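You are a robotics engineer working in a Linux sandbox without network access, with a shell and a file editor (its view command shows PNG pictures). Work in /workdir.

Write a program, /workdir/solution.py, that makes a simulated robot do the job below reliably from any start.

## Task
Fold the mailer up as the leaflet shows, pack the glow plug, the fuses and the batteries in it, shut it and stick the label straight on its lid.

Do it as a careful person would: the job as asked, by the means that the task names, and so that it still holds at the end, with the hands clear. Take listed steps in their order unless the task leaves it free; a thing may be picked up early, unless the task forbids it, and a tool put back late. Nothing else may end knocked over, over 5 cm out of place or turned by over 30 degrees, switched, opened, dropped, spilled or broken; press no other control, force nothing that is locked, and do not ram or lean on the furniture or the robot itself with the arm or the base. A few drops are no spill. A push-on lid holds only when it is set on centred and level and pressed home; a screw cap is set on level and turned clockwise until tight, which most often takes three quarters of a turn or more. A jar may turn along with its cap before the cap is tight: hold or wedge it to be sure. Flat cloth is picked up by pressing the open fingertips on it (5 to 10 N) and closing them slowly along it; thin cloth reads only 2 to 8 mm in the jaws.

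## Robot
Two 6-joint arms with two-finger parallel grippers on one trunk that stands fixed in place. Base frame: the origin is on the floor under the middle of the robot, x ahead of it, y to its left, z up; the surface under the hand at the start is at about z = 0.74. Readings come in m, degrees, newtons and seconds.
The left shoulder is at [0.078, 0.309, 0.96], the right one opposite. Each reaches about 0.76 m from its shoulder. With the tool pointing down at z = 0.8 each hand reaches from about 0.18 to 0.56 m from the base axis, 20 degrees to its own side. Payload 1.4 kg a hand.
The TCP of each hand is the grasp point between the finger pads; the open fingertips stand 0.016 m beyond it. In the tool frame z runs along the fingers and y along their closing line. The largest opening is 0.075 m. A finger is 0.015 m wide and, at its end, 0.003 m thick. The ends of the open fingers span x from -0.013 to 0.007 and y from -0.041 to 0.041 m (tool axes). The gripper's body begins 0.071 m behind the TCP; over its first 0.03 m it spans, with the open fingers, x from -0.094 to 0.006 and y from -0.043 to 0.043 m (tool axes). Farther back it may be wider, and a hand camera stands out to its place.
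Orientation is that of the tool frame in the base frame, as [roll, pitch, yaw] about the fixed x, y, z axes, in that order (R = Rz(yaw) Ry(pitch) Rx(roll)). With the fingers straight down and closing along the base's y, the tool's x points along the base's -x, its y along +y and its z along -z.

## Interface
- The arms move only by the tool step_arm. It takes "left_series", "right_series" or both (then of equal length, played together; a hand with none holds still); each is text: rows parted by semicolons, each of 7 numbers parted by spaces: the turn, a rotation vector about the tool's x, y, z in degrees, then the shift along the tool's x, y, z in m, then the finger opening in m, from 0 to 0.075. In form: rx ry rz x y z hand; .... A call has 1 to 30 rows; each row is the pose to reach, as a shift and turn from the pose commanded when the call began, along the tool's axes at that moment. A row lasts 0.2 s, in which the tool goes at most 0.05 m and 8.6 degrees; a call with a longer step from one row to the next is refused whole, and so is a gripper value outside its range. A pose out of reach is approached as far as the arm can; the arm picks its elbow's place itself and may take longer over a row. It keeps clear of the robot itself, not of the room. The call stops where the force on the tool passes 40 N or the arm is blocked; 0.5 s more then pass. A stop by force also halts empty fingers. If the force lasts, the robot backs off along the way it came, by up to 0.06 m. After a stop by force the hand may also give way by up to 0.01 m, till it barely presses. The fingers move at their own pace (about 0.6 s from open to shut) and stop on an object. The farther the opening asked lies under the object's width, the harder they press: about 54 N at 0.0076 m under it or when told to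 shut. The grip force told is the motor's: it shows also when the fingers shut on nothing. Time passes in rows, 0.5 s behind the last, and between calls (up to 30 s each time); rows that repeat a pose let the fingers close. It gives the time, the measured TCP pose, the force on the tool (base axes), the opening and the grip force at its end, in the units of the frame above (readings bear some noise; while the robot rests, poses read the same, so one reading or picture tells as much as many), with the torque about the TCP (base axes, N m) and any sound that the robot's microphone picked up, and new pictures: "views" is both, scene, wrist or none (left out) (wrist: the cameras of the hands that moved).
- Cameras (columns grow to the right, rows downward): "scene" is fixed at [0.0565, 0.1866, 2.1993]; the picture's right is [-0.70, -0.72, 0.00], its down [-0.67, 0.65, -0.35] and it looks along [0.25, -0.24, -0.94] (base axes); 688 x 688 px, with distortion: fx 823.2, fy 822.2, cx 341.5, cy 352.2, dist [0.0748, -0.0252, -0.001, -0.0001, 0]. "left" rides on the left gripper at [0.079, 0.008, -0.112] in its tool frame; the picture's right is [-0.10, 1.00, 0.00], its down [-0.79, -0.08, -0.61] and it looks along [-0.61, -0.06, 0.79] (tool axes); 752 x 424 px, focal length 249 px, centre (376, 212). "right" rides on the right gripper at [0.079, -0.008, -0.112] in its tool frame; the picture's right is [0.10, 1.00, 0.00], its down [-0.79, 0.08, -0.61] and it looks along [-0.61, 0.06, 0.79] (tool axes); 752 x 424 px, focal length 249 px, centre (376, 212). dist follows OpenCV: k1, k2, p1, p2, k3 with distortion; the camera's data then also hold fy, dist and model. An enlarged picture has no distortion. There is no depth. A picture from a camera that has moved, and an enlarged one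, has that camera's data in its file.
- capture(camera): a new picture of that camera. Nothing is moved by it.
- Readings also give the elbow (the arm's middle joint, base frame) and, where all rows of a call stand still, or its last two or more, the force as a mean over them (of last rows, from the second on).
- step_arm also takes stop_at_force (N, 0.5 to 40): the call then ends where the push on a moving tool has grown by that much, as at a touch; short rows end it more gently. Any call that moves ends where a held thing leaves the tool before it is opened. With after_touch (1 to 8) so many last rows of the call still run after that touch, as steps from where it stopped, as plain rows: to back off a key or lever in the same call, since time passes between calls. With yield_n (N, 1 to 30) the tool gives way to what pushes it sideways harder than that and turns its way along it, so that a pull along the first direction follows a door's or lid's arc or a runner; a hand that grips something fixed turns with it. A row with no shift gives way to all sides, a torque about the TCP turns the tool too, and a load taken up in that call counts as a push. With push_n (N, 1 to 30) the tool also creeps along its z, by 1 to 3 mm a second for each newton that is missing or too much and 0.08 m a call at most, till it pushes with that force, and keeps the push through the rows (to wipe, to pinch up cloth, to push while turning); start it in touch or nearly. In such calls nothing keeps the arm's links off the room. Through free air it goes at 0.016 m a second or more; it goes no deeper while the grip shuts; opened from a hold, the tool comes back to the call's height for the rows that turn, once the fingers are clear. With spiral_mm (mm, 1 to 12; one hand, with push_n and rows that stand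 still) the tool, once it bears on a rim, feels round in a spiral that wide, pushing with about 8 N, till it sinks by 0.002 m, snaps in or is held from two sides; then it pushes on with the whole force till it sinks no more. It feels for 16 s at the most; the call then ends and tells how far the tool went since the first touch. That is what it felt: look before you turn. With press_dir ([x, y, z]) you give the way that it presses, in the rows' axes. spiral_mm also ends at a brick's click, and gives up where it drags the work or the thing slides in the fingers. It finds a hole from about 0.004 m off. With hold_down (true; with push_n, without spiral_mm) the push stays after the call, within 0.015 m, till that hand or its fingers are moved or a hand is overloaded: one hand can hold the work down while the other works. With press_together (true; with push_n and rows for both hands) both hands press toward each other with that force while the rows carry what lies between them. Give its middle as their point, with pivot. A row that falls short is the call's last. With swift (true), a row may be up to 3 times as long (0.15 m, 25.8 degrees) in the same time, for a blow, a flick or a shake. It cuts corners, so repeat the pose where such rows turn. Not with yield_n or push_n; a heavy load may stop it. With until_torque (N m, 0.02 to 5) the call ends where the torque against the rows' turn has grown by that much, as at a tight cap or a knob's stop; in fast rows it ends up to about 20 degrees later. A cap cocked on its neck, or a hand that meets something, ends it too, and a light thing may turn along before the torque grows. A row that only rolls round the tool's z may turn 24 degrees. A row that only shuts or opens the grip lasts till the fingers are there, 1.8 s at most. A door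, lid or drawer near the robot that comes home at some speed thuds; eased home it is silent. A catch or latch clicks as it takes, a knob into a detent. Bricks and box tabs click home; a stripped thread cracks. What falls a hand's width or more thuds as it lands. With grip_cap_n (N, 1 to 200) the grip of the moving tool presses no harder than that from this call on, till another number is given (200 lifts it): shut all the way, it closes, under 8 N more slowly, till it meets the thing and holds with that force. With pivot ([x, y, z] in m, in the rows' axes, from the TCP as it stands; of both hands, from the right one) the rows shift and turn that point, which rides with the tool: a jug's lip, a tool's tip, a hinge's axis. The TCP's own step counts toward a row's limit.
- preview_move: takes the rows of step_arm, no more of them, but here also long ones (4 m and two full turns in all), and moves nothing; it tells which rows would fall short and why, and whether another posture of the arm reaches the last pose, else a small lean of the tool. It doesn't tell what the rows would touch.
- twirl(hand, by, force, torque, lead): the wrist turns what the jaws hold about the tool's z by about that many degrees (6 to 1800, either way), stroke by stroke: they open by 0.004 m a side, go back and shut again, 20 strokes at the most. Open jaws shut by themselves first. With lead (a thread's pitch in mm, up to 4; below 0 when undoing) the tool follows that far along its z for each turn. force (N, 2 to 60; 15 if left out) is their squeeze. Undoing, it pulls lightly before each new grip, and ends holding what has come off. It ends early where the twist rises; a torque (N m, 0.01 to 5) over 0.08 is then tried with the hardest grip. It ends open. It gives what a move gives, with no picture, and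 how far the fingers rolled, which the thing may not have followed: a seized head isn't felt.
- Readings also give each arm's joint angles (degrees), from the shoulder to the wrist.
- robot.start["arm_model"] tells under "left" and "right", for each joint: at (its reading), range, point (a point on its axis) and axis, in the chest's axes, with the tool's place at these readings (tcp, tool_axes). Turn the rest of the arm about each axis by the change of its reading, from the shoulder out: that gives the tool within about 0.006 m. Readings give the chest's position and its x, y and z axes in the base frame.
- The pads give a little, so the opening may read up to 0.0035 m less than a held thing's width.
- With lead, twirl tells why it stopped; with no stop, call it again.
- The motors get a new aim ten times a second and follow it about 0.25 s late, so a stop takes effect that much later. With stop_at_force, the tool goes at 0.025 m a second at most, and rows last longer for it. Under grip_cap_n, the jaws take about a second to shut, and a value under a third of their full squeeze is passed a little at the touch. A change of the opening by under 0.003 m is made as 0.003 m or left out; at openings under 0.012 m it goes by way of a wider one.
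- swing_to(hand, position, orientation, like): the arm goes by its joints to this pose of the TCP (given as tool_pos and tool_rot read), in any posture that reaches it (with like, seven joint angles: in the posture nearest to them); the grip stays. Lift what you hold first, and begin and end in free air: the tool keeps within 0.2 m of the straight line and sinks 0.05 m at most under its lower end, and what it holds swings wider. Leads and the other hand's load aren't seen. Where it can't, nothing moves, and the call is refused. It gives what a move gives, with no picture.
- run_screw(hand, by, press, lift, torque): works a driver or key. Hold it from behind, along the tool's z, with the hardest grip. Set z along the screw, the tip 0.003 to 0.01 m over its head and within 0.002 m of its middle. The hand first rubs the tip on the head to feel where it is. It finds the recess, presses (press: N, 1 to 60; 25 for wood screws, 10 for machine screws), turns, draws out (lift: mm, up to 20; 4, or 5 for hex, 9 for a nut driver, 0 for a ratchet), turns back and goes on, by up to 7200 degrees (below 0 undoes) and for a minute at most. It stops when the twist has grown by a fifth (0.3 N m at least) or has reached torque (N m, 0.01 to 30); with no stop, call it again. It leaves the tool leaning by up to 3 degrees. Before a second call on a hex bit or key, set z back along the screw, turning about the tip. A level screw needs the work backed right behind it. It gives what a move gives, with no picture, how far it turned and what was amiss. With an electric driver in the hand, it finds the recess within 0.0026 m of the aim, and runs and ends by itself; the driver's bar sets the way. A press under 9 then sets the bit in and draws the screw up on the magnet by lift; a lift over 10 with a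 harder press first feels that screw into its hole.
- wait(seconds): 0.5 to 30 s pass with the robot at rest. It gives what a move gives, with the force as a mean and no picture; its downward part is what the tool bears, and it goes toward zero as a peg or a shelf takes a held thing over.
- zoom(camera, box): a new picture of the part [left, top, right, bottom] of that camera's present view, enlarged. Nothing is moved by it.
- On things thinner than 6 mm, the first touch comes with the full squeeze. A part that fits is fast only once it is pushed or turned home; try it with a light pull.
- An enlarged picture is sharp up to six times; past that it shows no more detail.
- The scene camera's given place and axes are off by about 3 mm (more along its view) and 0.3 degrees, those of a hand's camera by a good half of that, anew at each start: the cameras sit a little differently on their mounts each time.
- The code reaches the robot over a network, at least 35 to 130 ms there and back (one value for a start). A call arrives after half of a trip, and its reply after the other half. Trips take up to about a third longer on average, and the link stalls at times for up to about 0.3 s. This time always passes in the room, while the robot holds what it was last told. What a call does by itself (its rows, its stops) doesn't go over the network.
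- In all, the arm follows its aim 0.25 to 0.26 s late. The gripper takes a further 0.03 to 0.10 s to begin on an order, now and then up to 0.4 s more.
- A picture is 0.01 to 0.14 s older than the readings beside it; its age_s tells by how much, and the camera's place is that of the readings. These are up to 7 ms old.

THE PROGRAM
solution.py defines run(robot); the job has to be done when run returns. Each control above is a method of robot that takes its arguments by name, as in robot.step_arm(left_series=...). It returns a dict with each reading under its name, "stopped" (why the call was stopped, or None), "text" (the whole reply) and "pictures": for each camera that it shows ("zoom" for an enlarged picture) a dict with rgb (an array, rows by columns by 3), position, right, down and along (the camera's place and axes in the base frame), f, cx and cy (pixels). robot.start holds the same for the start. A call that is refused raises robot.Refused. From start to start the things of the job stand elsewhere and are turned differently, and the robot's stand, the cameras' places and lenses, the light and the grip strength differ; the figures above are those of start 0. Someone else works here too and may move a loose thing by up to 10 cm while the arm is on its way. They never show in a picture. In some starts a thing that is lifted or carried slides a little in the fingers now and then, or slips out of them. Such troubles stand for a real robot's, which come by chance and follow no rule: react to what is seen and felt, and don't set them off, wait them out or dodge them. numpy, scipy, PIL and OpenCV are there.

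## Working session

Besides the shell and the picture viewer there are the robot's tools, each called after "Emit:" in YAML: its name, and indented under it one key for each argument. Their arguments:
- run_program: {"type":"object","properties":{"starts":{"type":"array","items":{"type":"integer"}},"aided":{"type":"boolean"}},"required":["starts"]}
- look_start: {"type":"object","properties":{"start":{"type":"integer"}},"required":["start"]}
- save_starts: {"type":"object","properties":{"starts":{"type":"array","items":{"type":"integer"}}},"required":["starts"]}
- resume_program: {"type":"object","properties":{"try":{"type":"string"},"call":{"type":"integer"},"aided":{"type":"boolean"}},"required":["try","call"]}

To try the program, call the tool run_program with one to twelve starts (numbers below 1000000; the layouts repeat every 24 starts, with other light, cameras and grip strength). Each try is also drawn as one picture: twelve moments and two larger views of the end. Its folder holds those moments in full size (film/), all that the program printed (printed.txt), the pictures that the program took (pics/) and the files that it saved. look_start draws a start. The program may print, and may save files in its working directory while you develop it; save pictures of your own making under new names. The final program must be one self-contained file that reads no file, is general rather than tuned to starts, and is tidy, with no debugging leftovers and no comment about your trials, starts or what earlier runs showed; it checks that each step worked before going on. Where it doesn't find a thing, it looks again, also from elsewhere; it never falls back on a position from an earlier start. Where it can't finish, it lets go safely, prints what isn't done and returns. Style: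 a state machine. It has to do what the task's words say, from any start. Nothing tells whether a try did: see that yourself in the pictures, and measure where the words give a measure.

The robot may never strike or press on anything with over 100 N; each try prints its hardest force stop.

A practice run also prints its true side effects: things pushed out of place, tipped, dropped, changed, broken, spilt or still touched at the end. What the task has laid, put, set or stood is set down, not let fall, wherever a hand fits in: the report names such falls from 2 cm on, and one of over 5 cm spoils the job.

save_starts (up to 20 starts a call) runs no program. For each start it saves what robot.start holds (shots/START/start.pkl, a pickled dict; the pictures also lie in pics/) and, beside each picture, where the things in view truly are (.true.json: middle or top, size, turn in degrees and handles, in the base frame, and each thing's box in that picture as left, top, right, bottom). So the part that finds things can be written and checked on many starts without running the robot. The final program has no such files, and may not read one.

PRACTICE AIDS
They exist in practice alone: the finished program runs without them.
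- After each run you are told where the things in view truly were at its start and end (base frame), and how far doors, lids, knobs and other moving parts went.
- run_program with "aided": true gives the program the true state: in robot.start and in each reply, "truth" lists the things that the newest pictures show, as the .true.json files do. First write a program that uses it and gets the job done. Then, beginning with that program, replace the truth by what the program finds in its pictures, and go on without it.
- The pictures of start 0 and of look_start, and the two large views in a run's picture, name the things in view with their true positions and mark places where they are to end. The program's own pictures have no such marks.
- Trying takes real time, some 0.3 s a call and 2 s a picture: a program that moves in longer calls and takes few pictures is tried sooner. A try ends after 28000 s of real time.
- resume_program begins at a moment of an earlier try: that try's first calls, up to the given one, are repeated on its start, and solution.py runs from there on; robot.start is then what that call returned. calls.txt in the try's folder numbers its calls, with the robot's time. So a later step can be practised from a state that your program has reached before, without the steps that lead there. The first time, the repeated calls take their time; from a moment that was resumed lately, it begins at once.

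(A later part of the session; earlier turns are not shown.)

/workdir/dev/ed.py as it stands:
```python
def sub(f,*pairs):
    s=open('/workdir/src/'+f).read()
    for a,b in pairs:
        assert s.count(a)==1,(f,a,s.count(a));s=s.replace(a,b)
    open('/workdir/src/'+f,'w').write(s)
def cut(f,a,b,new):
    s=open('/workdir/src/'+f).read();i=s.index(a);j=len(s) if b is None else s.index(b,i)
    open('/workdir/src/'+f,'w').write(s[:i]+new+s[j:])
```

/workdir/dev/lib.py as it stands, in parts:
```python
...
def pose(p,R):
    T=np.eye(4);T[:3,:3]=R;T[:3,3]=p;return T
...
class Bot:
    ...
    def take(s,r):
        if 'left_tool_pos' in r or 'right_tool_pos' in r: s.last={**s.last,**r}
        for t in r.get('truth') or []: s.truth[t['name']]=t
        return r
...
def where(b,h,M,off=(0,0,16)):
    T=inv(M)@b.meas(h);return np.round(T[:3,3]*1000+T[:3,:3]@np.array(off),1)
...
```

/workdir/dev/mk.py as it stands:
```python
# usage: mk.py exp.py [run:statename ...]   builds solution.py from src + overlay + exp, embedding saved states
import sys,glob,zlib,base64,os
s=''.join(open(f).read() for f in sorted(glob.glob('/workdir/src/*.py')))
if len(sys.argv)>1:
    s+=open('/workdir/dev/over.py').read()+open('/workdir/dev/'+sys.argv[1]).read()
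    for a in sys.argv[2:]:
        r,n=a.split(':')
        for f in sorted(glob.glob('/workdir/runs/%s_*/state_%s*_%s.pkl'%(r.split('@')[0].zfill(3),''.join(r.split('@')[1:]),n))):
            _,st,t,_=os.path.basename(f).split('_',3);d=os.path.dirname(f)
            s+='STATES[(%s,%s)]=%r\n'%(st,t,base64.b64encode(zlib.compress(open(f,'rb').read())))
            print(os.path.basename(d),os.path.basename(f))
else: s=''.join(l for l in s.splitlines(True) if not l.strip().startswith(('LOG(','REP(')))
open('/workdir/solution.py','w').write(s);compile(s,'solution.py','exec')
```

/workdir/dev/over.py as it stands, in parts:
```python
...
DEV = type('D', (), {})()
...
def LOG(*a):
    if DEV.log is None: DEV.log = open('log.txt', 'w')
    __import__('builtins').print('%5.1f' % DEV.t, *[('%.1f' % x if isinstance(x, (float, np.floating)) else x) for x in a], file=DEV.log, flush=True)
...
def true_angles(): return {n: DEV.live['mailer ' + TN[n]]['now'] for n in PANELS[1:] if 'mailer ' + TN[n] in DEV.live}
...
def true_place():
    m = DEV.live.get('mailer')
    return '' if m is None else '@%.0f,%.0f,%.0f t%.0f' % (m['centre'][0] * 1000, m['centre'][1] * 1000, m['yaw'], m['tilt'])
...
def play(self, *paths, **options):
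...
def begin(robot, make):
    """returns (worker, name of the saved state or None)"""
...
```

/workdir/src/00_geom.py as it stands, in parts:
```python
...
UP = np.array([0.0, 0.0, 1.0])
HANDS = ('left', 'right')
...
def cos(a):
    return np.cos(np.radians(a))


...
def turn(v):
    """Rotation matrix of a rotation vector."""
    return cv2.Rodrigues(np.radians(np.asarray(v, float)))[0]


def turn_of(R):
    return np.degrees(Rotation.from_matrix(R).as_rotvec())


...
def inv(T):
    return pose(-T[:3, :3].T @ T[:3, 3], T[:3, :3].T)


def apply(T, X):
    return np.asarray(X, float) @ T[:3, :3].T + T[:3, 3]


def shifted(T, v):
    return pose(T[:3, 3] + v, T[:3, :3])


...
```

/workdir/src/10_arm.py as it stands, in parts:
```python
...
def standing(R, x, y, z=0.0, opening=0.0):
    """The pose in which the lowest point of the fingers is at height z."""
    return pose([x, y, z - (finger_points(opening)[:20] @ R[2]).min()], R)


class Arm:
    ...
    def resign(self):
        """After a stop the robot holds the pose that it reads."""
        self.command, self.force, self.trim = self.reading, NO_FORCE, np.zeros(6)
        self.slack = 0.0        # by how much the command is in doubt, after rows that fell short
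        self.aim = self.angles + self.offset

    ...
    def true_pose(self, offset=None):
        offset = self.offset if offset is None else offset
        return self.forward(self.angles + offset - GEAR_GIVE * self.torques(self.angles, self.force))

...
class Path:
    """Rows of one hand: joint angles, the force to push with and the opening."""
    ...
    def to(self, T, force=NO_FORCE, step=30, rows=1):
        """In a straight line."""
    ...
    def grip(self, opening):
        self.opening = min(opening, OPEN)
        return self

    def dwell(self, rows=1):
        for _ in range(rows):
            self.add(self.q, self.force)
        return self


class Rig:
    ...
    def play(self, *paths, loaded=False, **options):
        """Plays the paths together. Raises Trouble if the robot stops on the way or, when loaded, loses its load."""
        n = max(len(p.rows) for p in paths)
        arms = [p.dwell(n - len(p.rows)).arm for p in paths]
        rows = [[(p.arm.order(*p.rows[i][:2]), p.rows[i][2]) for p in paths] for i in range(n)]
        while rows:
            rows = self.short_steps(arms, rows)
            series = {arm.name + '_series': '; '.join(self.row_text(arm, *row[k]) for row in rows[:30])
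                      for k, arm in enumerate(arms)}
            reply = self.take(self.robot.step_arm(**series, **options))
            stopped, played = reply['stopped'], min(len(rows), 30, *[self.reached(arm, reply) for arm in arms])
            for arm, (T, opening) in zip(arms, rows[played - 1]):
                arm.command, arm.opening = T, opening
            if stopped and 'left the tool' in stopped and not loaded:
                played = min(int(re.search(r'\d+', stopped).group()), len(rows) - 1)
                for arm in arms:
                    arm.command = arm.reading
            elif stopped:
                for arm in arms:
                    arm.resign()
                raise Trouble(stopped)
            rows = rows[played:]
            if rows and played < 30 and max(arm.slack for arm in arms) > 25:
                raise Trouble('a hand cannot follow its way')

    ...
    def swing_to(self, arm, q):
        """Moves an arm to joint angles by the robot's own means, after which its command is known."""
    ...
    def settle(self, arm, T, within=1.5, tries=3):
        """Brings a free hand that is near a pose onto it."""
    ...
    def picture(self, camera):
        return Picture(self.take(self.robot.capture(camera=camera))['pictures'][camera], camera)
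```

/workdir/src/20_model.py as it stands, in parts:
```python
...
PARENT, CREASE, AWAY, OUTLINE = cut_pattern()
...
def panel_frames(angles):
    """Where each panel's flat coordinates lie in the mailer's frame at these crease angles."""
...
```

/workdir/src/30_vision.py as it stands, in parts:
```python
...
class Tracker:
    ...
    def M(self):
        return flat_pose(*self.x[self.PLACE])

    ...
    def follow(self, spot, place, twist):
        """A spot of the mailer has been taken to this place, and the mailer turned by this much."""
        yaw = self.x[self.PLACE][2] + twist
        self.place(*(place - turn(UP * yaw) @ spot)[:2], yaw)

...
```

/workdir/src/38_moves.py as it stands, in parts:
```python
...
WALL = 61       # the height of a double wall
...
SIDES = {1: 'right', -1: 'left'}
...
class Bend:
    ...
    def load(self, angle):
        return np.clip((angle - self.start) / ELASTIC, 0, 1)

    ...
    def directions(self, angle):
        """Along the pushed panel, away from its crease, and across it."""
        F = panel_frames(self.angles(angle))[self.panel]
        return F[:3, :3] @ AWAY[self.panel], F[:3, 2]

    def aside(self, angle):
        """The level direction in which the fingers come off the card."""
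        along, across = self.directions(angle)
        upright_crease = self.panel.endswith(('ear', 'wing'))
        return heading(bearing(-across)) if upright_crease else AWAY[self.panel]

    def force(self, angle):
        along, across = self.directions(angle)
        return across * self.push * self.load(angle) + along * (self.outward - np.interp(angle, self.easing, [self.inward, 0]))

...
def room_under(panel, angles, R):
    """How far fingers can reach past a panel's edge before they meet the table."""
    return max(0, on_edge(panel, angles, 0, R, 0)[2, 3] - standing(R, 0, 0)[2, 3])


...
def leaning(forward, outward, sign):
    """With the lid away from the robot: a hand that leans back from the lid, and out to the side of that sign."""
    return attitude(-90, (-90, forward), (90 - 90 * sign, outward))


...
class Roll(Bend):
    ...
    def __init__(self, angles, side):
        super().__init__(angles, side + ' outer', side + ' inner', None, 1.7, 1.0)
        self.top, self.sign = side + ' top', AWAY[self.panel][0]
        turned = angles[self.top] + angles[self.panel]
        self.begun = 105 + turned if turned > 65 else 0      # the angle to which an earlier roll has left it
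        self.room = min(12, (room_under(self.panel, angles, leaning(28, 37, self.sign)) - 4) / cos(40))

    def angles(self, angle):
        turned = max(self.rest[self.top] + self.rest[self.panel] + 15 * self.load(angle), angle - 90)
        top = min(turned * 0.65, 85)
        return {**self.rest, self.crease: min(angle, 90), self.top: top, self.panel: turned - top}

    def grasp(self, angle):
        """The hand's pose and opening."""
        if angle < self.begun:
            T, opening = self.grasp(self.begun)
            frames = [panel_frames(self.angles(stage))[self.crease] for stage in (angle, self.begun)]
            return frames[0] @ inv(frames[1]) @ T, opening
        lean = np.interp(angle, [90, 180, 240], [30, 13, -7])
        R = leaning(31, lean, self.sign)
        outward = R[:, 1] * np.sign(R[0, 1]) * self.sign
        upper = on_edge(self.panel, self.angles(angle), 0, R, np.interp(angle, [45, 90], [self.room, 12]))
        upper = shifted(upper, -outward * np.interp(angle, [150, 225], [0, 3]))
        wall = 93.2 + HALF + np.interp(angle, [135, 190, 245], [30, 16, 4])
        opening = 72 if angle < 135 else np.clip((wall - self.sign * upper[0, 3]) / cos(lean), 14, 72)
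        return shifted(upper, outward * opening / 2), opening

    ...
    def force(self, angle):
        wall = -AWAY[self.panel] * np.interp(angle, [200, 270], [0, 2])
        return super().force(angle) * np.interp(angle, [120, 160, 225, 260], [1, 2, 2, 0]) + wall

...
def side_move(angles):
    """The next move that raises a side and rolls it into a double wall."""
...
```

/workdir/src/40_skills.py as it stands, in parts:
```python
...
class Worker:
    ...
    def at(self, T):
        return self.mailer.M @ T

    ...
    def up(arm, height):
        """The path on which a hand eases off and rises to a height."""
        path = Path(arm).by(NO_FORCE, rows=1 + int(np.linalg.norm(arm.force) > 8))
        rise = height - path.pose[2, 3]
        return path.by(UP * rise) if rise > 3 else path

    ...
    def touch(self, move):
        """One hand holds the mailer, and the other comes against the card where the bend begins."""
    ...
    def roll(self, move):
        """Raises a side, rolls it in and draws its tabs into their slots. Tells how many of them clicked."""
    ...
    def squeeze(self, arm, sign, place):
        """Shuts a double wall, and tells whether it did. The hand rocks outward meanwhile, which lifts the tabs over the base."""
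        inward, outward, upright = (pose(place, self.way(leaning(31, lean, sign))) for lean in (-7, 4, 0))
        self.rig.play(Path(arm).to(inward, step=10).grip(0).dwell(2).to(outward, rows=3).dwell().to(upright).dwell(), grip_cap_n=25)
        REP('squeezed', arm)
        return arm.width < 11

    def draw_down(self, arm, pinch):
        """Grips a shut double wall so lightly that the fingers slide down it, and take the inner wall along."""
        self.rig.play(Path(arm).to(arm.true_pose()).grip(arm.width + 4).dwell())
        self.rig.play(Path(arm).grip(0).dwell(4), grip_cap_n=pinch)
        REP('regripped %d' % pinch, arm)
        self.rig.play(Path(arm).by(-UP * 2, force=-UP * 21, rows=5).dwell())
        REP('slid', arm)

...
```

```bash
cd /workdir; cp -r src /tmp/src_056; python3 - <<'E'
import sys; sys.path.insert(0,'dev')
from ed import *
sub('src/38_moves.py',
("self.room = min(12, (room_under(self.panel, angles, leaning(28, 37, self.sign)) - 4) / cos(40))","self.room = min(30, (room_under(self.panel, angles, leaning(28, 37, self.sign)) - 4) / cos(40))"),
("np.interp(angle, [45, 90], [self.room, 12]))","np.interp(angle, [45, 90, 120, 250], [self.room, 30, 30, 14]))"),
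("""        wall = -AWAY[self.panel] * np.interp(angle, [200, 270], [0, 2])
        return super().force(angle) * np.interp(angle, [120, 160, 225, 260], [1, 2, 2, 0]) + wall""",
"""        along, across = self.directions(angle)
        wall = -AWAY[self.panel] * np.interp(angle, [200, 270], [0, 2])
        push = np.interp(angle, [60, 120, 160, 225, 260], [self.push, 2.5, 4, 4, 0]) * self.load(angle)
        return across * push + along * np.interp(angle, [45, 90, 130, 225, 260], [-1, 0, 3, 3, 0]) + wall"""))
E
cat > dev/x17.py <<'E'
def TAB(tag,sign=1):
    w=DEV.worker;w.rig.picture(HANDS[sign<0]);w.rig.picture(HANDS[sign>0]);T=true_angles();A={**w.angles,**T};F=panel_frames(A);s=SIDES[sign]
    tab=apply(F[s+' inner'],[sign*217.7,0,0]);arm=w.hand[sign];H=w.where(arm)
    tip=H[:3,3]-sign*H[:3,1]*np.sign(H[0,1])*arm.width/2;P=apply(inv(F[s+' inner']),tip)
    LOG(tag,'tab %.1f %.1f'%(abs(tab[0]),tab[2]),'w %.1f'%arm.width,'over %.0f off %.0f'%(214.7-abs(P[0]),P[2]),'F',(w.mailer.M[:3,:3].T@arm.felt).round(),*['%.0f'%T[k] for k in (s+' outer',s+' top',s+' inner') if k in T],true_place(),'clicks',w.rig.clicks)
def experiment(robot):
    w,name=begin(robot,Job);move=side_move(w.angles);arm=w.hand[move.sign];roll=move.bend
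    w.touch(move);TAB('touch room %.0f'%roll.room,move.sign)
    marks=[roll.start,90,130,170,210,250]
    for a,b in zip(marks,marks[1:]):
        w.rig.play(w.follow(arm,roll,a,b));TAB('%d'%b,move.sign)
    here=arm.true_pose()[:3,3]
    w.squeeze(arm,roll.sign,here);TAB('squeezed',move.sign)
    w.draw_down(arm,8);TAB('slid',move.sign)
E
python3 dev/mk.py x17.py 56@55:take_stock273
```

```text
056_start55 state_55_3549_take_stock273.pklTraceback (most recent call last):
  File "<stdin>", line 3, in <module>
  File "/workdir/dev/ed.py", line 2, in sub
    s=open('/workdir/src/'+f).read()
      ~~~~^^^^^^^^^^^^^^^^^^^
FileNotFoundError: [Errno 2] No such file or directory: '/workdir/src/src/38_moves.py'
```

Emit:
resume_program:
  try: "056_start55"
  call: 274
  aided: true

```text
start 55: the program ran to its end; ended at 371 s after 8 calls; force stops 0; side effects: none; picture: runs/070_start55/film.png
truly, at the start (base frame, m): mailer middle [0.54, 0.047, 0.741], turned 91.0 degrees; glow plug middle [0.742, 0.394, 0.749], turned 34.0 degrees; mailer inside top [0.536, 0.047, 0.743], turned 91.0 degrees; fuses middle [0.532, 0.533, 0.748], turned -133.0 degrees; batteries middle [0.464, 0.328, 0.748], turned -53.0 degrees; label middle [0.489, -0.276, 0.815], turned -121.0 degrees; mailer tuck flap middle [0.291, 0.043, 0.741], turned to -0.0 degrees (shut 90.0, open 0.0); mailer left lid wing middle [0.372, -0.059, 0.741], turned to 0.0 degrees (shut 90.0, open 0.0); mailer lid middle [0.371, 0.045, 0.741], turned to -0.0 degrees (shut 90.0, open 0.0); mailer right lid wing middle [0.368, 0.148, 0.741], turned to 0.0 degrees (shut 90.0, open 0.0); mailer right back ear middle [0.454, 0.161, 0.741], turned to 0.0 degrees (shut 90.0, open 0.0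); mailer left back ear middle [0.458, -0.069, 0.741], turned to 0.0 degrees (shut 90.0, open 0.0); mailer back wall middle [0.455, 0.046, 0.741], turned to -0.0 degrees (shut 90.0, open 0.0); mailer right inner wall middle [0.537, 0.234, 0.741], turned to 0.0 degrees (shut 90.0, open 0.0); mailer right wall top middle [0.538, 0.202, 0.741], turned to 0.0 degrees (shut 90.0, open 0.0); mailer right outer wall middle [0.538, 0.17, 0.741], turned to -0.0 degrees (shut 90.0, open 0.0)
truly, at the end (base frame, m): mailer middle [0.416, 0.137, 0.741], turned -89.0 degrees; glow plug middle [0.742, 0.394, 0.749], turned 34.0 degrees; mailer inside top [0.42, 0.137, 0.743], turned -89.0 degrees; fuses middle [0.532, 0.533, 0.748], turned -133.0 degrees; batteries middle [0.531, 0.413, 0.748], turned -57.0 degrees; label middle [0.489, -0.276, 0.815], turned -121.0 degrees; mailer left front ear middle [0.375, 0.228, 0.775], turned to 87.2 degrees (shut 90.0, open 0.0); mailer left outer wall middle [0.415, 0.26, 0.742], turned to 0.1 degrees (shut 90.0, open 0.0); mailer front wall middle [0.352, 0.136, 0.769], turned to 73.0 degrees (shut 90.0, open 0.0); mailer left back ear middle [0.465, 0.231, 0.778], turned to 83.0 degrees (shut 90.0, open 0.0); mailer left wall top middle [0.415, 0.292, 0.742], turned to -0.1 degrees (shut 90.0, open 0.0); mailer right inner wall middle [0.418, -0.023, 0.804], turned to 14.4 degrees (shut 90.0, open 0.0); mailer left inner wall middle [0.414, 0.324, 0.742], turned to 0.1 degrees (shut 90.0, open 0.0); mailer right wall top middle [0.418, -0.006, 0.777], turned to 9.1 degrees (shut 90.0, open 0.0); mailer left lid wing middle [0.531, 0.242, 0.839], turned to 0.0 degrees (shut 90.0, open 0.0); mailer back wall middle [0.488, 0.138, 0.767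], turned to 59.1 degrees (shut 90.0, open 0.0)
truly, parts that move: mailer tuck flap turns from 90 (shut) to 0 (open) degrees: -0 at the start, -0 to -0 on the way, -0 at the end; mailer left lid wing turns from 90 (shut) to 0 (open) degrees: 0 at the start, 0 to 0 on the way, 0 at the end; mailer lid turns from 90 (shut) to 0 (open) degrees: -0 at the start, -0.5 to -0 on the way, -0.5 at the end; mailer right lid wing turns from 90 (shut) to 0 (open) degrees: 0 at the start, 0 to 0 on the way, 0 at the end; mailer right back ear turns from 90 (shut) to 0 (open) degrees: 0 at the start, 0 to 0 on the way, 0 at the end; mailer left back ear turns from 90 (shut) to 0 (open) degrees: 0 at the start, 0 to 83 on the way, 83 at the end; mailer back wall turns from 90 (shut) to 0 (open) degrees: -0 at the start, -0 to 59.1 on the way, 59.1 at the end; mailer right inner wall turns from 90 (shut) to 0 (open) degrees: 0 at the start, 0 to 14.4 on the way, 14.4 at the end
```

```bash
cd /workdir; cut -c1-200 runs/070_start55/log.txt
```

```text
361.5 resumed (55, 3549) take_stock273
364.4 TEXT right hand OOR: row 8 (row 8: joint 4 at its end (1 is at the shoulder); short by 0.016 m and 5.0 degrees) rows 20 in 2.9
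365.8 TEXT left hand OOR: row 4 (row 4: joint 6 at its end (1 is at the shoulder); short by 0.002 m and 4.0 degrees) rows 12 in 1.4
366.8 TEXT left hand OOR: row 1 (row 1: joint 6 at its end (1 is at the shoulder); short by 0.003 m and 6.0 degrees) rows 8 in 1.0
367.6 TEXT left hand OOR: row 1 (row 1: joint 6 at its end (1 is at the shoulder); short by 0.004 m and 6.0 degrees) rows 7 in 0.8
368.4 TEXT left hand OOR: row 1 (row 1: joint 6 at its end (1 is at the shoulder); short by 0.003 m and 6.0 degrees) rows 6 in 0.8
369.2 TEXT left hand OOR: row 1 (row 1: joint 6 at its end (1 is at the shoulder); short by 0.003 m and 6.0 degrees) rows 5 in 0.8
370.0 TEXT left hand OOR: row 1 (row 1: joint 6 at its end (1 is at the shoulder); short by 0.003 m and 6.0 degrees) rows 4 in 0.8
370.9 TEXT left hand OOR: row 1 (row 1: joint 6 at its end (1 is at the shoulder); short by 0.004 m and 6.0 degrees) rows 3 in 0.9
370.9 TRACE [('run', 2580), ('experiment', 2589), ('touch', 1473), ('approach', 1402), ('go', 1382), ('play', 2543), ('play', 345)] <run_path>.Trouble: a hand cannot follow its way
```

```bash
cd /workdir; python3 - <<'E'
import sys; sys.path.insert(0,'dev')
from ed import *
sub('38_moves.py',
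("self.room = min(12, (room_under(self.panel, angles, leaning(28, 37, self.sign)) - 4) / cos(40))","self.room = min(30, (room_under(self.panel, angles, leaning(28, 37, self.sign)) - 4) / cos(40))"),
("np.interp(angle, [45, 90], [self.room, 12]))","np.interp(angle, [45, 90, 120, 250], [self.room, 30, 30, 14]))"),
("""        wall = -AWAY[self.panel] * np.interp(angle, [200, 270], [0, 2])
        return super().force(angle) * np.interp(angle, [120, 160, 225, 260], [1, 2, 2, 0]) + wall""",
"""        along, across = self.directions(angle)
        wall = -AWAY[self.panel] * np.interp(angle, [200, 270], [0, 2])
        push = np.interp(angle, [60, 120, 160, 225, 260], [self.push, 2.5, 4, 4, 0]) * self.load(angle)
        return across * push + along * np.interp(angle, [45, 90, 130, 225, 260], [-1, 0, 3, 3, 0]) + wall"""))
sub('10_arm.py',
("""                for arm in arms:
                    arm.command = arm.reading
            elif stopped:
                for arm in arms:
                    arm.resign()
""","""                for arm in arms:
                    arm.command, arm.slack = arm.reading, arm.slack + 1
            elif stopped:
                for arm in arms:
                    arm.resign()
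                    arm.slack = 1.0
"""),
("by how much the command is in doubt, after rows that fell short","by how much the command is in doubt, after a stop or rows that fell short"))
E
python3 dev/mk.py x17.py 56@55:take_stock273; sed -n 270,276p runs/056_start55/calls.txt
```

```text
056_start55 state_55_3549_take_stock273.pkl
270 354.9 s step_arm
271 354.9 s capture
272 355.0 s capture
273 356.5 s zoom
274 361.5 s step_arm
275 361.6 s capture
276 361.7 s capture
```

Emit:
resume_program:
  try: "056_start55"
  call: 273
  aided: true

```text
start 55: the program ran to its end; ended at 404 s after 38 calls; force stops 0; side effects: order mailer right side is still touched; order mailer right inner is still touched; order mailer left front ear is still touched; order mailer left back ear is still touched; picture: runs/071_start55/film.png
truly, at the start (base frame, m): mailer middle [0.54, 0.047, 0.741], turned 91.0 degrees; glow plug middle [0.742, 0.394, 0.749], turned 34.0 degrees; mailer inside top [0.536, 0.047, 0.743], turned 91.0 degrees; fuses middle [0.532, 0.533, 0.748], turned -133.0 degrees; batteries middle [0.464, 0.328, 0.748], turned -53.0 degrees; label middle [0.489, -0.276, 0.815], turned -121.0 degrees; mailer tuck flap middle [0.291, 0.043, 0.741], turned to -0.0 degrees (shut 90.0, open 0.0); mailer left lid wing middle [0.372, -0.059, 0.741], turned to 0.0 degrees (shut 90.0, open 0.0); mailer lid middle [0.371, 0.045, 0.741], turned to -0.0 degrees (shut 90.0, open 0.0); mailer right lid wing middle [0.368, 0.148, 0.741], turned to 0.0 degrees (shut 90.0, open 0.0); mailer right back ear middle [0.454, 0.161, 0.741], turned to 0.0 degrees (shut 90.0, open 0.0); mailer left back ear middle [0.458, -0.069, 0.741], turned to 0.0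 degrees (shut 90.0, open 0.0); mailer back wall middle [0.455, 0.046, 0.741], turned to -0.0 degrees (shut 90.0, open 0.0); mailer right inner wall middle [0.537, 0.234, 0.741], turned to 0.0 degrees (shut 90.0, open 0.0); mailer right wall top middle [0.538, 0.202, 0.741], turned to 0.0 degrees (shut 90.0, open 0.0); mailer right outer wall middle [0.538, 0.17, 0.741], turned to -0.0 degrees (shut 90.0, open 0.0)
truly, at the end (base frame, m): mailer middle [0.422, 0.136, 0.741], turned -88.0 degrees; glow plug middle [0.742, 0.394, 0.749], turned 34.0 degrees; mailer inside top [0.426, 0.137, 0.743], turned -88.0 degrees; fuses middle [0.532, 0.533, 0.748], turned -133.0 degrees; batteries middle [0.531, 0.413, 0.748], turned -57.0 degrees; label middle [0.489, -0.276, 0.815], turned -121.0 degrees; mailer right inner wall middle [0.424, 0.05, 0.773], turned to 111.3 degrees (shut 90.0, open 0.0); mailer right outer wall middle [0.424, 0.043, 0.771], turned to 90.1 degrees (shut 90.0, open 0.0); mailer right front ear middle [0.393, 0.046, 0.769], turned to 89.6 degrees (shut 90.0, open 0.0); mailer right wall top middle [0.424, 0.047, 0.801], turned to 68.8 degrees (shut 90.0, open 0.0); mailer right back ear middle [0.457, 0.047, 0.77], turned to 89.6 degrees (shut 90.0, open 0.0); mailer left front ear middle [0.388, 0.23, 0.769], turned to 79.6 degrees (shut 90.0, open 0.0); mailer left back ear middle [0.452, 0.232, 0.77], turned to 78.7 degrees (shut 90.0, open 0.0); mailer left outer wall middle [0.418, 0.259, 0.742], turned to 0.9 degrees (shut 90.0, open 0.0); mailer left lid wing middle [0.48, 0.241, 0.855], turned to 0.0 degrees (shut 90.0, open 0.0); mailer left wall top middle [0.417, 0.291, 0.742], turned to -0.1 degrees (shut 90.0, open 0.0)
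truly, parts that move: mailer tuck flap turns from 90 (shut) to 0 (open) degrees: -0 at the start, -0 to -0 on the way, -0 at the end; mailer left lid wing turns from 90 (shut) to 0 (open) degrees: 0 at the start, 0 to 0 on the way, 0 at the end; mailer lid turns from 90 (shut) to 0 (open) degrees: -0 at the start, -0.8 to -0 on the way, -0.8 at the end; mailer right lid wing turns from 90 (shut) to 0 (open) degrees: 0 at the start, 0 to 0.2 on the way, 0.2 at the end; mailer right back ear turns from 90 (shut) to 0 (open) degrees: 0 at the start, 0 to 90 on the way, 89.6 at the end; mailer left back ear turns from 90 (shut) to 0 (open) degrees: 0 at the start, 0 to 83.2 on the way, 78.7 at the end; mailer back wall turns from 90 (shut) to 0 (open) degrees: -0 at the start, -0 to 87.5 on the way, 87.5 at the end; mailer right inner wall turns from 90 (shut) to 0 (open) degrees: 0 at the start, 0 to 113 on the way, 111.3 at the end
```

```bash
cd /workdir; cut -c1-200 runs/071_start55/log.txt
```

```text
356.5 resumed (55, 3549) take_stock273
361.7   see38 lr ok 656/55 d2,-0,0 fl=16() Rto=16(9) Rin=3(14)
367.4 clamped l [-81.7   0.1  49.2] aim [-78.    0.1  52.3] F [-1.4  1.6 14.7] w 19.6 | fr=92 ba=82 Rto=9 Rin=14 LF=84 LB=82 @420,136,-89 t0
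367.4   see39 lr ok 515/80 d3,-1,0 fr=93(92) ba=82(82) Rto=17(9) Rin=6(14) LF=87(84)
372.4   see40 lr ok 548/120 d-0,0,0 fr=80(83) Rto=17(9) Rin=5(14)
378.4 clamped l [-81.7   1.5  49.2] aim [-77.9   2.6  54.8] F [-0.5  1.4 13.5] w 26.4 | fr=91 ba=88 Rin=14 LF=84 LB=83 @421,136,-89 t0
378.4   see41 lr ok 488/76 d3,0,0 Rin=6(14)
384.6 touch right outer [-2.8 -2.8  0.8] F [ 2.5 -2.7  2.2]
384.6 touch room 30 tab 176.0 91.0 w 72.1 over 30 off -11 F [ 2. -3.  2.] 35 9 14 @421,136,-89 t0 clicks 0
386.9 90 tab 56.1 114.4 w 72.1 over 29 off -4 F [ 4. -2.  1.] 90 15 20 @421,136,-89 t1 clicks 0
386.9    !card -1 row 3 r:right inner 4
388.7 130 tab 48.2 107.9 w 72.1 over 4 off -6 F [ 4. -3.  0.] 90 19 25 @421,136,-89 t3 clicks 0
390.9 170 tab 29.0 73.7 w 61.0 over 8 off -6 F [ 4. -2.  2.] 90 46 35 @421,136,-89 t0 clicks 0
392.5 210 tab 40.1 24.8 w 53.0 over 7 off -12 F [ 3. -2.  2.] 90 70 58 @421,136,-89 t0 clicks 0
394.3 250 tab 67.1 2.8 w 28.4 over 13 off -5 F [ 2. -3.  3.] 90 90 71 @421,136,-89 t0 clicks 0
398.5 squeezed r [85.  -2.8 22.9] aim [81.5 -2.8 20.8] F [ 5.2 -2.4 -0.1] w 8.7 | RF=90 RB=90 Rou=90 Rto=67 Rin=113 LF=80 LB=79 @422,137,-88 t0
398.5 squeezed tab 86.9 2.3 w 8.7 over 18 off -6 F [ 5. -2. -0.] 90 67 113 @422,137,-88 t0 clicks 0
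401.4 regripped 8 r [87.4 -0.9 24.3] aim [85.  -2.8 22.9] F [-3.3  2.5 -1. ] w 8.7 | RF=90 RB=90 Rou=90 Rto=68 Rin=112 LF=80 LB=79 @422,137,-88 t0
403.3 slid r [83.6 -3.6 21.5] aim [85.  -2.8 20.9] F [ 1.5 -4.4 25.5] w 8.7 | RF=90 RB=90 Rou=90 Rto=69 Rin=111 LF=80 LB=79 @422,136,-88 t0
403.3 slid tab 87.0 2.1 w 8.7 over 16 off -8 F [ 2. -4. 26.] 90 69 111 @422,136,-88 t0 clicks 0
```

```bash
cd /workdir; tail -4 runs/071_start55/calls.txt; sed -n '/^def TAB/,/^def exp/p' dev/x17.py | head -5 > dev/x18.py; cat >> dev/x18.py <<'E'
def experiment(robot):
    w,name=begin(robot,Job);arm=w.right;sign=1
    w.rig.take(robot.start)
    for a in (w.left,w.right): a.resign();a.opening=a.width
    arm.opening=0;w.rig.swing_to(arm,arm.angles);TAB('start')
    w.rig.play(Path(arm).grip(arm.width+4).dwell(3));TAB('+4')
    w.rig.play(Path(arm).grip(arm.width+18).dwell(3));TAB('+22')
    w.rig.play(w.up(arm,85),grip_cap_n=200);TAB('up')
    if true_angles()['right inner']<95: return
    T=standing(leaning(28,0,sign),sign*88.5,0,WALL+2)
    w.rig.play(Path(arm).grip(0).to(w.at(shifted(T,UP*10)),rows=3).dwell(2));w.rig.settle(arm,w.at(shifted(T,UP*10)),1.5)
    for F in (3,8,13,18,23,28):
        w.rig.play(Path(arm).to(w.at(T),-UP*F,rows=2).dwell());TAB('press %d'%F)
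E
python3 dev/mk.py x18.py 56@55:take_stock273
```

```text
308 401.4 s step_arm
309 403.3 s step_arm
310 403.4 s capture
311 403.6 s capture
056_start55 state_55_3549_take_stock273.pkl
```

Emit:
resume_program:
  try: "071_start55"
  call: 311
  aided: true

```text
start 55: the program ran to its end; ended at 410 s after 12 calls; force stops 0; side effects: order mailer right inner is still touched; order mailer left front ear is still touched; order mailer left back ear is still touched; picture: runs/072_start55/film.png
truly, at the start (base frame, m): mailer middle [0.54, 0.047, 0.741], turned 91.0 degrees; glow plug middle [0.742, 0.394, 0.749], turned 34.0 degrees; mailer inside top [0.536, 0.047, 0.743], turned 91.0 degrees; fuses middle [0.532, 0.533, 0.748], turned -133.0 degrees; batteries middle [0.464, 0.328, 0.748], turned -53.0 degrees; label middle [0.489, -0.276, 0.815], turned -121.0 degrees; mailer tuck flap middle [0.291, 0.043, 0.741], turned to -0.0 degrees (shut 90.0, open 0.0); mailer left lid wing middle [0.372, -0.059, 0.741], turned to 0.0 degrees (shut 90.0, open 0.0); mailer lid middle [0.371, 0.045, 0.741], turned to -0.0 degrees (shut 90.0, open 0.0); mailer right lid wing middle [0.368, 0.148, 0.741], turned to 0.0 degrees (shut 90.0, open 0.0); mailer right back ear middle [0.454, 0.161, 0.741], turned to 0.0 degrees (shut 90.0, open 0.0); mailer left back ear middle [0.458, -0.069, 0.741], turned to 0.0 degrees (shut 90.0, open 0.0); mailer back wall middle [0.455, 0.046, 0.741], turned to -0.0 degrees (shut 90.0, open 0.0); mailer right inner wall middle [0.537, 0.234, 0.741], turned to 0.0 degrees (shut 90.0, open 0.0); mailer right wall top middle [0.538, 0.202, 0.741], turned to 0.0 degrees (shut 90.0, open 0.0); mailer right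 outer wall middle [0.538, 0.17, 0.741], turned to -0.0 degrees (shut 90.0, open 0.0)
truly, at the end (base frame, m): mailer middle [0.422, 0.136, 0.745], turned -88.0 degrees; glow plug middle [0.742, 0.394, 0.749], turned 34.0 degrees; mailer inside top [0.426, 0.136, 0.746], turned -88.0 degrees; fuses middle [0.532, 0.533, 0.748], turned -133.0 degrees; batteries middle [0.531, 0.413, 0.748], turned -57.0 degrees; label middle [0.489, -0.276, 0.815], turned -121.0 degrees; mailer right inner wall middle [0.424, 0.044, 0.809], turned to 65.1 degrees (shut 90.0, open 0.0); mailer right wall top middle [0.425, 0.015, 0.802], turned to 46.4 degrees (shut 90.0, open 0.0); mailer left front ear middle [0.388, 0.23, 0.768], turned to 81.2 degrees (shut 90.0, open 0.0); mailer left back ear middle [0.452, 0.232, 0.77], turned to 80.1 degrees (shut 90.0, open 0.0); mailer right outer wall middle [0.425, 0.028, 0.773], turned to 58.4 degrees (shut 90.0, open 0.0); mailer right front ear middle [0.393, 0.046, 0.775], turned to 88.2 degrees (shut 90.0, open 0.0); mailer right back ear middle [0.457, 0.046, 0.776], turned to 86.1 degrees (shut 90.0, open 0.0); mailer left outer wall middle [0.418, 0.258, 0.742], turned to 2.0 degrees (shut 90.0, open 0.0); mailer right lid wing middle [0.485, 0.039, 0.862], turned to 0.2 degrees (shut 90.0, open 0.0); mailer left lid wing middle [0.48, 0.245, 0.855], turned to 0.0 degrees (shut 90.0, open 0.0)
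truly, parts that move: mailer tuck flap turns from 90 (shut) to 0 (open) degrees: -0 at the start, -0 to -0 on the way, -0 at the end; mailer left lid wing turns from 90 (shut) to 0 (open) degrees: 0 at the start, 0 to 0 on the way, 0 at the end; mailer lid turns from 90 (shut) to 0 (open) degrees: -0 at the start, -0.8 to -0 on the way, -0.8 at the end; mailer right lid wing turns from 90 (shut) to 0 (open) degrees: 0 at the start, 0 to 0.2 on the way, 0.2 at the end; mailer right back ear turns from 90 (shut) to 0 (open) degrees: 0 at the start, 0 to 90 on the way, 86.1 at the end; mailer left back ear turns from 90 (shut) to 0 (open) degrees: 0 at the start, 0 to 83.2 on the way, 80.1 at the end; mailer back wall turns from 90 (shut) to 0 (open) degrees: -0 at the start, -0 to 87.5 on the way, 87.5 at the end; mailer right inner wall turns from 90 (shut) to 0 (open) degrees: 0 at the start, 0 to 113 on the way, 65.1 at the end
```

```bash
cd /workdir; cut -c1-200 runs/072_start55/log.txt
```

```text
403.6 resumed (55, 3549) take_stock273
404.5 start tab 86.9 2.1 w 8.7 over 17 off -4 F [ 1. -2.  6.] 90 69 111 @422,136,-88 t0 clicks 0
405.9 +4 tab 82.3 2.4 w 12.9 over 19 off -3 F [ 1. -1. -0.] 90 68 107 @422,136,-88 t0 clicks 0
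407.6 +22 tab 69.4 5.6 w 30.9 over 16 off -5 F [-0. -1. -1.] 89 67 96 @422,136,-88 t0 clicks 0
409.3 up tab 63.0 67.8 w 30.9 over 3 off -15 F [ 1. -1. -2.] 58 46 65 @422,136,-88 t2 clicks 0
```

```bash
cd /workdir; sed -n '/^def TAB/,/^def exp/p' dev/x17.py | head -5 > dev/x18.py; cat >> dev/x18.py <<'E'
def experiment(robot):
    w,name=begin(robot,Job);arm=w.right;sign=1
    w.rig.take(robot.start)
    for a in (w.left,w.right): a.resign();a.opening=a.width
    arm.opening=0;w.rig.swing_to(arm,arm.angles);TAB('start');H0=w.where(arm)
    def rock(opening,cap,z,leans,D):
        T=pose([H0[0,3]+1,H0[1,3],z],leaning(31,0,sign));A=np.array([T[0,3]+sign*4,T[1,3],58])
        def at(lean):
            Q=turn([0,sign*lean,0]);return w.at(pose(A+Q@(T[:3,3]-A),Q@T[:3,:3]))
        w.rig.play(Path(arm).to(arm.true_pose()).grip(18).dwell().to(at(leans[0]),rows=2).dwell(),grip_cap_n=200)
        w.rig.play(Path(arm).grip(opening).dwell(4),grip_cap_n=cap);TAB('open %d cap %d z %d D %d'%(opening,cap,z,D))
        for i,lean in enumerate(leans[1:]):
            w.rig.play(Path(arm).to(at(lean),-UP*min(D,4*(i+1)),rows=3).dwell())
            TAB('   lean %d (%.0f) z %.0f'%(lean,sign*turn_of(w.where(arm)[:3,:3]@T[:3,:3].T)[1],w.where(arm)[2,3]))
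            if w.rig.clicks: return True
        w.rig.play(Path(arm).to(at(0),rows=3));TAB('   back')
    for v in [(13,200,25,(2,-4,-9,-14,-19),10),(0,18,25,(12,6,0,-6,-12),12)]:
        if rock(*v): break
E
python3 dev/mk.py x18.py 56@55:take_stock273
```

```text
056_start55 state_55_3549_take_stock273.pkl
```

Emit:
resume_program:
  try: "056_start55"
  call: 288
  aided: true

```text
start 55: the program ran to its end; ended at 417 s after 42 calls; force stops 0; side effects: order mailer left front ear is still touched; order mailer right side is still touched; order mailer right inner is still touched; picture: runs/073_start55/film.png
truly, at the start (base frame, m): mailer middle [0.54, 0.047, 0.741], turned 91.0 degrees; glow plug middle [0.742, 0.394, 0.749], turned 34.0 degrees; mailer inside top [0.536, 0.047, 0.743], turned 91.0 degrees; fuses middle [0.532, 0.533, 0.748], turned -133.0 degrees; batteries middle [0.464, 0.328, 0.748], turned -53.0 degrees; label middle [0.489, -0.276, 0.815], turned -121.0 degrees; mailer tuck flap middle [0.291, 0.043, 0.741], turned to -0.0 degrees (shut 90.0, open 0.0); mailer left lid wing middle [0.372, -0.059, 0.741], turned to 0.0 degrees (shut 90.0, open 0.0); mailer lid middle [0.371, 0.045, 0.741], turned to -0.0 degrees (shut 90.0, open 0.0); mailer right lid wing middle [0.368, 0.148, 0.741], turned to 0.0 degrees (shut 90.0, open 0.0); mailer right back ear middle [0.454, 0.161, 0.741], turned to 0.0 degrees (shut 90.0, open 0.0); mailer left back ear middle [0.458, -0.069, 0.741], turned to 0.0 degrees (shut 90.0, open 0.0); mailer back wall middle [0.455, 0.046, 0.741], turned to -0.0 degrees (shut 90.0, open 0.0); mailer right inner wall middle [0.537, 0.234, 0.741], turned to 0.0 degrees (shut 90.0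, open 0.0); mailer right wall top middle [0.538, 0.202, 0.741], turned to 0.0 degrees (shut 90.0, open 0.0); mailer right outer wall middle [0.538, 0.17, 0.741], turned to -0.0 degrees (shut 90.0, open 0.0)
truly, at the end (base frame, m): mailer middle [0.421, 0.131, 0.744], turned -90.0 degrees; glow plug middle [0.742, 0.394, 0.749], turned 34.0 degrees; mailer inside top [0.425, 0.131, 0.745], turned -90.0 degrees; fuses middle [0.532, 0.533, 0.748], turned -133.0 degrees; batteries middle [0.531, 0.413, 0.748], turned -57.0 degrees; label middle [0.489, -0.276, 0.815], turned -121.0 degrees; mailer right outer wall middle [0.422, 0.038, 0.775], turned to 90.2 degrees (shut 90.0, open 0.0); mailer right inner wall middle [0.422, 0.045, 0.778], turned to 115.2 degrees (shut 90.0, open 0.0); mailer right front ear middle [0.39, 0.041, 0.773], turned to 89.7 degrees (shut 90.0, open 0.0); mailer right wall top middle [0.422, 0.042, 0.805], turned to 64.7 degrees (shut 90.0, open 0.0); mailer right back ear middle [0.456, 0.042, 0.776], turned to 89.8 degrees (shut 90.0, open 0.0); mailer left front ear middle [0.39, 0.225, 0.769], turned to 82.4 degrees (shut 90.0, open 0.0); mailer left back ear middle [0.457, 0.227, 0.772], turned to 77.7 degrees (shut 90.0, open 0.0); mailer left outer wall middle [0.421, 0.253, 0.742], turned to 1.3 degrees (shut 90.0, open 0.0); mailer left wall top middle [0.421, 0.286, 0.742], turned to -0.1 degrees (shut 90.0, open 0.0); mailer left lid wing middle [0.491, 0.237, 0.854], turned to 0.0 degrees (shut 90.0, open 0.0)
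truly, parts that move: mailer tuck flap turns from 90 (shut) to 0 (open) degrees: -0 at the start, -0 to -0 on the way, -0 at the end; mailer left lid wing turns from 90 (shut) to 0 (open) degrees: 0 at the start, 0 to 0 on the way, 0 at the end; mailer lid turns from 90 (shut) to 0 (open) degrees: -0 at the start, -0 to -0 on the way, -0 at the end; mailer right lid wing turns from 90 (shut) to 0 (open) degrees: 0 at the start, 0 to 0.2 on the way, 0.2 at the end; mailer right back ear turns from 90 (shut) to 0 (open) degrees: 0 at the start, 0 to 90 on the way, 89.8 at the end; mailer left back ear turns from 90 (shut) to 0 (open) degrees: 0 at the start, 0 to 83.8 on the way, 77.7 at the end; mailer back wall turns from 90 (shut) to 0 (open) degrees: -0 at the start, -0 to -0 on the way, -0 at the end; mailer right inner wall turns from 90 (shut) to 0 (open) degrees: 0 at the start, 0 to 118.4 on the way, 115.2 at the end
```

```bash
cd /workdir; cut -c1-200 runs/073_start55/log.txt
```

```text
388.7 resumed (55, 3549) take_stock273
389.5 start tab 86.8 2.9 w 8.5 over 23 off -5 F [ 1.  0. -1.] 90 61 118 @420,137,-89 t1 clicks 0
393.0 open 13 cap 200 z 25 D 10 tab 82.9 3.2 w 11.9 over 20 off -4 F [-4.  3.  0.] 90 61 115 @420,137,-89 t0 clicks 0
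394.9    lean -4 (-3) z 22 tab 85.6 3.0 w 11.7 over 15 off -7 F [ 4. -1.  2.] 90 61 117 @420,137,-89 t0 clicks 0
396.6    lean -9 (-7) z 18 tab 86.8 2.9 w 12.9 over 11 off -7 F [ 4. -1.  6.] 90 61 118 @420,137,-89 t0 clicks 0
398.8    lean -14 (-11) z 18 tab 86.8 2.9 w 16.0 over 10 off -7 F [ 5. -2.  9.] 90 62 118 @420,137,-89 t0 clicks 0
400.5    lean -19 (-15) z 22 tab 86.8 2.8 w 18.0 over 14 off -7 F [10. -5. 10.] 90 62 117 @421,137,-89 t1 clicks 0
402.6 STOPPED stopped in row 4 (right hand): the held thing left the tool; the commanded pose is now the measured one
403.4    back tab 82.8 3.3 w 12.9 over 12 off -3 F [-4.  2. -2.] 90 60 116 @420,136,-89 t1 clicks 0
403.4    !card -1 row 1 r:right front ear 5
407.2 open 0 cap 18 z 25 D 12 tab 84.1 3.0 w 12.6 over 10 off 7 F [-2.  2. -0.] 90 61 116 @419,124,-90 t1 clicks 0
408.8    lean 6 (2) z 14 tab 86.9 2.6 w 8.8 over 8 off 7 F [ 3. -4.  2.] 90 65 115 @418,123,-90 t0 clicks 0
410.5    lean 0 (-1) z 14 tab 86.9 2.4 w 8.8 over 8 off 4 F [ 6. -2.  6.] 90 66 114 @419,125,-89 t0 clicks 0
412.3    lean -6 (-4) z 14 tab 86.8 2.3 w 9.5 over 9 off -4 F [ 6. -1. 10.] 90 67 113 @422,134,-89 t0 clicks 0
414.5    lean -12 (-7) z 14 tab 86.8 2.1 w 12.6 over 8 off -13 F [ 6. -2.  9.] 90 69 111 @423,144,-89 t0 clicks 0
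416.5    back tab 86.8 2.6 w 8.8 over 12 off 3 F [-2.  1. -0.] 90 65 115 @421,131,-90 t1 clicks 0
```

```bash
cd /workdir; python3 - <<'E'
import sys; sys.path.insert(0,'dev')
from ed import *
sub('38_moves.py',
("np.interp(angle, [45, 90, 120, 250], [self.room, 30, 30, 14]))","np.interp(angle, [45, 90, 215, 250], [self.room, 36, 36, 22]))"),
("self.room = min(30,","self.room = min(36,"),
("top = min(turned * 0.65, 85)","top = min(turned * 0.72, 105)"),
("""        push = np.interp(angle, [60, 120, 160, 225, 260], [self.push, 2.5, 4, 4, 0]) * self.load(angle)
        return across * push + along * np.interp(angle, [45, 90, 130, 225, 260], [-1, 0, 3, 3, 0]) + wall""",
"""        push = np.interp(angle, [60, 120, 160, 225, 260], [self.push, 3, 5, 5, 2]) * self.load(angle)
        return across * push + along * np.interp(angle, [45, 90], [-1, 0]) + wall"""))
E
python3 dev/mk.py x17.py 56@55:take_stock273
```

```text
056_start55 state_55_3549_take_stock273.pkl
```

Emit:
resume_program:
  try: "056_start55"
  call: 273
  aided: true

```text
start 55: the program ran to its end; ended at 401 s after 38 calls; force stops 0; side effects: order mailer right side is still touched; order mailer right inner is still touched; order mailer left front ear is still touched; order mailer left back ear is still touched; picture: runs/074_start55/film.png
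truly, at the start (base frame, m): mailer middle [0.54, 0.047, 0.741], turned 91.0 degrees; glow plug middle [0.742, 0.394, 0.749], turned 34.0 degrees; mailer inside top [0.536, 0.047, 0.743], turned 91.0 degrees; fuses middle [0.532, 0.533, 0.748], turned -133.0 degrees; batteries middle [0.464, 0.328, 0.748], turned -53.0 degrees; label middle [0.489, -0.276, 0.815], turned -121.0 degrees; mailer tuck flap middle [0.291, 0.043, 0.741], turned to -0.0 degrees (shut 90.0, open 0.0); mailer left lid wing middle [0.372, -0.059, 0.741], turned to 0.0 degrees (shut 90.0, open 0.0); mailer lid middle [0.371, 0.045, 0.741], turned to -0.0 degrees (shut 90.0, open 0.0); mailer right lid wing middle [0.368, 0.148, 0.741], turned to 0.0 degrees (shut 90.0, open 0.0); mailer right back ear middle [0.454, 0.161, 0.741], turned to 0.0 degrees (shut 90.0, open 0.0); mailer left back ear middle [0.458, -0.069, 0.741], turned to 0.0 degrees (shut 90.0, open 0.0); mailer back wall middle [0.455, 0.046, 0.741], turned to -0.0 degrees (shut 90.0, open 0.0); mailer right inner wall middle [0.537, 0.234, 0.741], turned to 0.0 degrees (shut 90.0, open 0.0); mailer right wall top middle [0.538, 0.202, 0.741], turned to 0.0 degrees (shut 90.0, open 0.0); mailer right outer wall middle [0.538, 0.17, 0.741], turned to -0.0 degrees (shut 90.0, open 0.0)
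truly, at the end (base frame, m): mailer middle [0.42, 0.136, 0.741], turned -88.0 degrees; glow plug middle [0.742, 0.394, 0.749], turned 34.0 degrees; mailer inside top [0.424, 0.136, 0.743], turned -88.0 degrees; fuses middle [0.532, 0.533, 0.748], turned -133.0 degrees; batteries middle [0.531, 0.413, 0.748], turned -57.0 degrees; label middle [0.489, -0.276, 0.815], turned -121.0 degrees; mailer right inner wall middle [0.423, 0.055, 0.773], turned to 92.7 degrees (shut 90.0, open 0.0); mailer right wall top middle [0.423, 0.046, 0.8], turned to 76.2 degrees (shut 90.0, open 0.0); mailer right outer wall middle [0.423, 0.042, 0.771], turned to 90.0 degrees (shut 90.0, open 0.0); mailer right front ear middle [0.392, 0.045, 0.769], turned to 89.6 degrees (shut 90.0, open 0.0); mailer right back ear middle [0.456, 0.047, 0.77], turned to 89.6 degrees (shut 90.0, open 0.0); mailer left front ear middle [0.387, 0.229, 0.769], turned to 81.2 degrees (shut 90.0, open 0.0); mailer left back ear middle [0.451, 0.231, 0.77], turned to 80.4 degrees (shut 90.0, open 0.0); mailer left outer wall middle [0.417, 0.258, 0.742], turned to 0.9 degrees (shut 90.0, open 0.0); mailer left lid wing middle [0.481, 0.241, 0.855], turned to 0.0 degrees (shut 90.0, open 0.0); mailer left wall top middle [0.416, 0.29, 0.742], turned to -0.1 degrees (shut 90.0, open 0.0)
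truly, parts that move: mailer tuck flap turns from 90 (shut) to 0 (open) degrees: -0 at the start, -0 to -0 on the way, -0 at the end; mailer left lid wing turns from 90 (shut) to 0 (open) degrees: 0 at the start, 0 to 0 on the way, 0 at the end; mailer lid turns from 90 (shut) to 0 (open) degrees: -0 at the start, -0.8 to -0 on the way, -0.8 at the end; mailer right lid wing turns from 90 (shut) to 0 (open) degrees: 0 at the start, 0 to 0.2 on the way, 0.2 at the end; mailer right back ear turns from 90 (shut) to 0 (open) degrees: 0 at the start, 0 to 90.1 on the way, 89.6 at the end; mailer left back ear turns from 90 (shut) to 0 (open) degrees: 0 at the start, 0 to 84 on the way, 80.4 at the end; mailer back wall turns from 90 (shut) to 0 (open) degrees: -0 at the start, -0 to 86.7 on the way, 86.7 at the end; mailer right inner wall turns from 90 (shut) to 0 (open) degrees: 0 at the start, 0 to 94.6 on the way, 92.7 at the end
```

```bash
cd /workdir; grep -v see runs/074_start55/log.txt | cut -c1-200
```

```text
356.5 resumed (55, 3549) take_stock273
367.2 clamped l [-82.2  -0.3  49.1] aim [-78.1   0.1  52.3] F [-1.6  1.6 14.9] w 19.4 | fr=89 ba=84 Rto=9 Rin=14 LF=85 LB=82 @418,137,-89 t0
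376.4 clamped l [-81.1  -0.   50.9] aim [-78.1   1.4  54.8] F [-1.6  1.4 14.6] w 26.9 | fr=91 ba=87 Rin=14 LF=85 LB=84 @419,137,-89 t0
382.3 touch right outer [-2.3 -5.5 -0.6] F [ 2.6 -3.1  2.8]
382.3 touch room 36 tab 174.0 92.8 w 72.1 over 38 off -15 F [ 3. -3.  3.] 37 9 14 @419,137,-89 t0 clicks 0
382.3    !card -0 row 5 r:right inner 6
384.5 90 tab 55.1 113.8 w 72.1 over 38 off -4 F [ 4. -3.  2.] 90 16 20 @419,137,-89 t1 clicks 0
386.2 130 tab 48.0 107.9 w 72.1 over 40 off -3 F [ 5. -4.  3.] 90 21 24 @419,137,-89 t0 clicks 0
387.9 170 tab 27.2 55.7 w 48.8 over 42 off -7 F [ 5. -5.  7.] 90 67 29 @419,137,-89 t0 clicks 0
389.7 210 tab 43.3 17.8 w 37.9 over 35 off -8 F [ 1. -2.  3.] 90 98 35 @419,137,-89 t0 clicks 0
391.4 250 tab 60.9 4.8 w 25.2 over 29 off -6 F [ 4. -5.  6.] 90 98 56 @419,136,-89 t0 clicks 0
394.8 squeezed r [83.6  3.  43. ] aim [82.5  2.  37.5] F [ 6.1 -2.8  2. ] w 13.1 | RF=90 RB=90 Rou=90 Rto=75 Rin=94 LF=82 LB=82 @421,136,-88 t1
394.8 squeezed tab 76.2 2.4 w 13.1 over 37 off -6 F [ 6. -3.  2.] 90 75 95 @421,136,-88 t1 clicks 0
398.4 regripped 8 r [86.2  4.9 44.2] aim [83.6  3.  43. ] F [-1.7  1.6 -0.7] w 13.4 | RF=90 RB=90 Rou=90 Rto=76 Rin=93 LF=81 LB=80 @420,136,-88 t0
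400.8 slid r [81.6  3.  34.7] aim [83.6  3.  41. ] F [ 0.8 -2.  21.7] w 15.3 | RF=90 RB=90 Rou=90 Rto=76 Rin=93 LF=81 LB=80 @420,136,-88 t0
400.8 slid tab 75.1 2.4 w 15.3 over 29 off -7 F [ 1. -2. 22.] 90 76 93 @420,136,-88 t0 clicks 0
```

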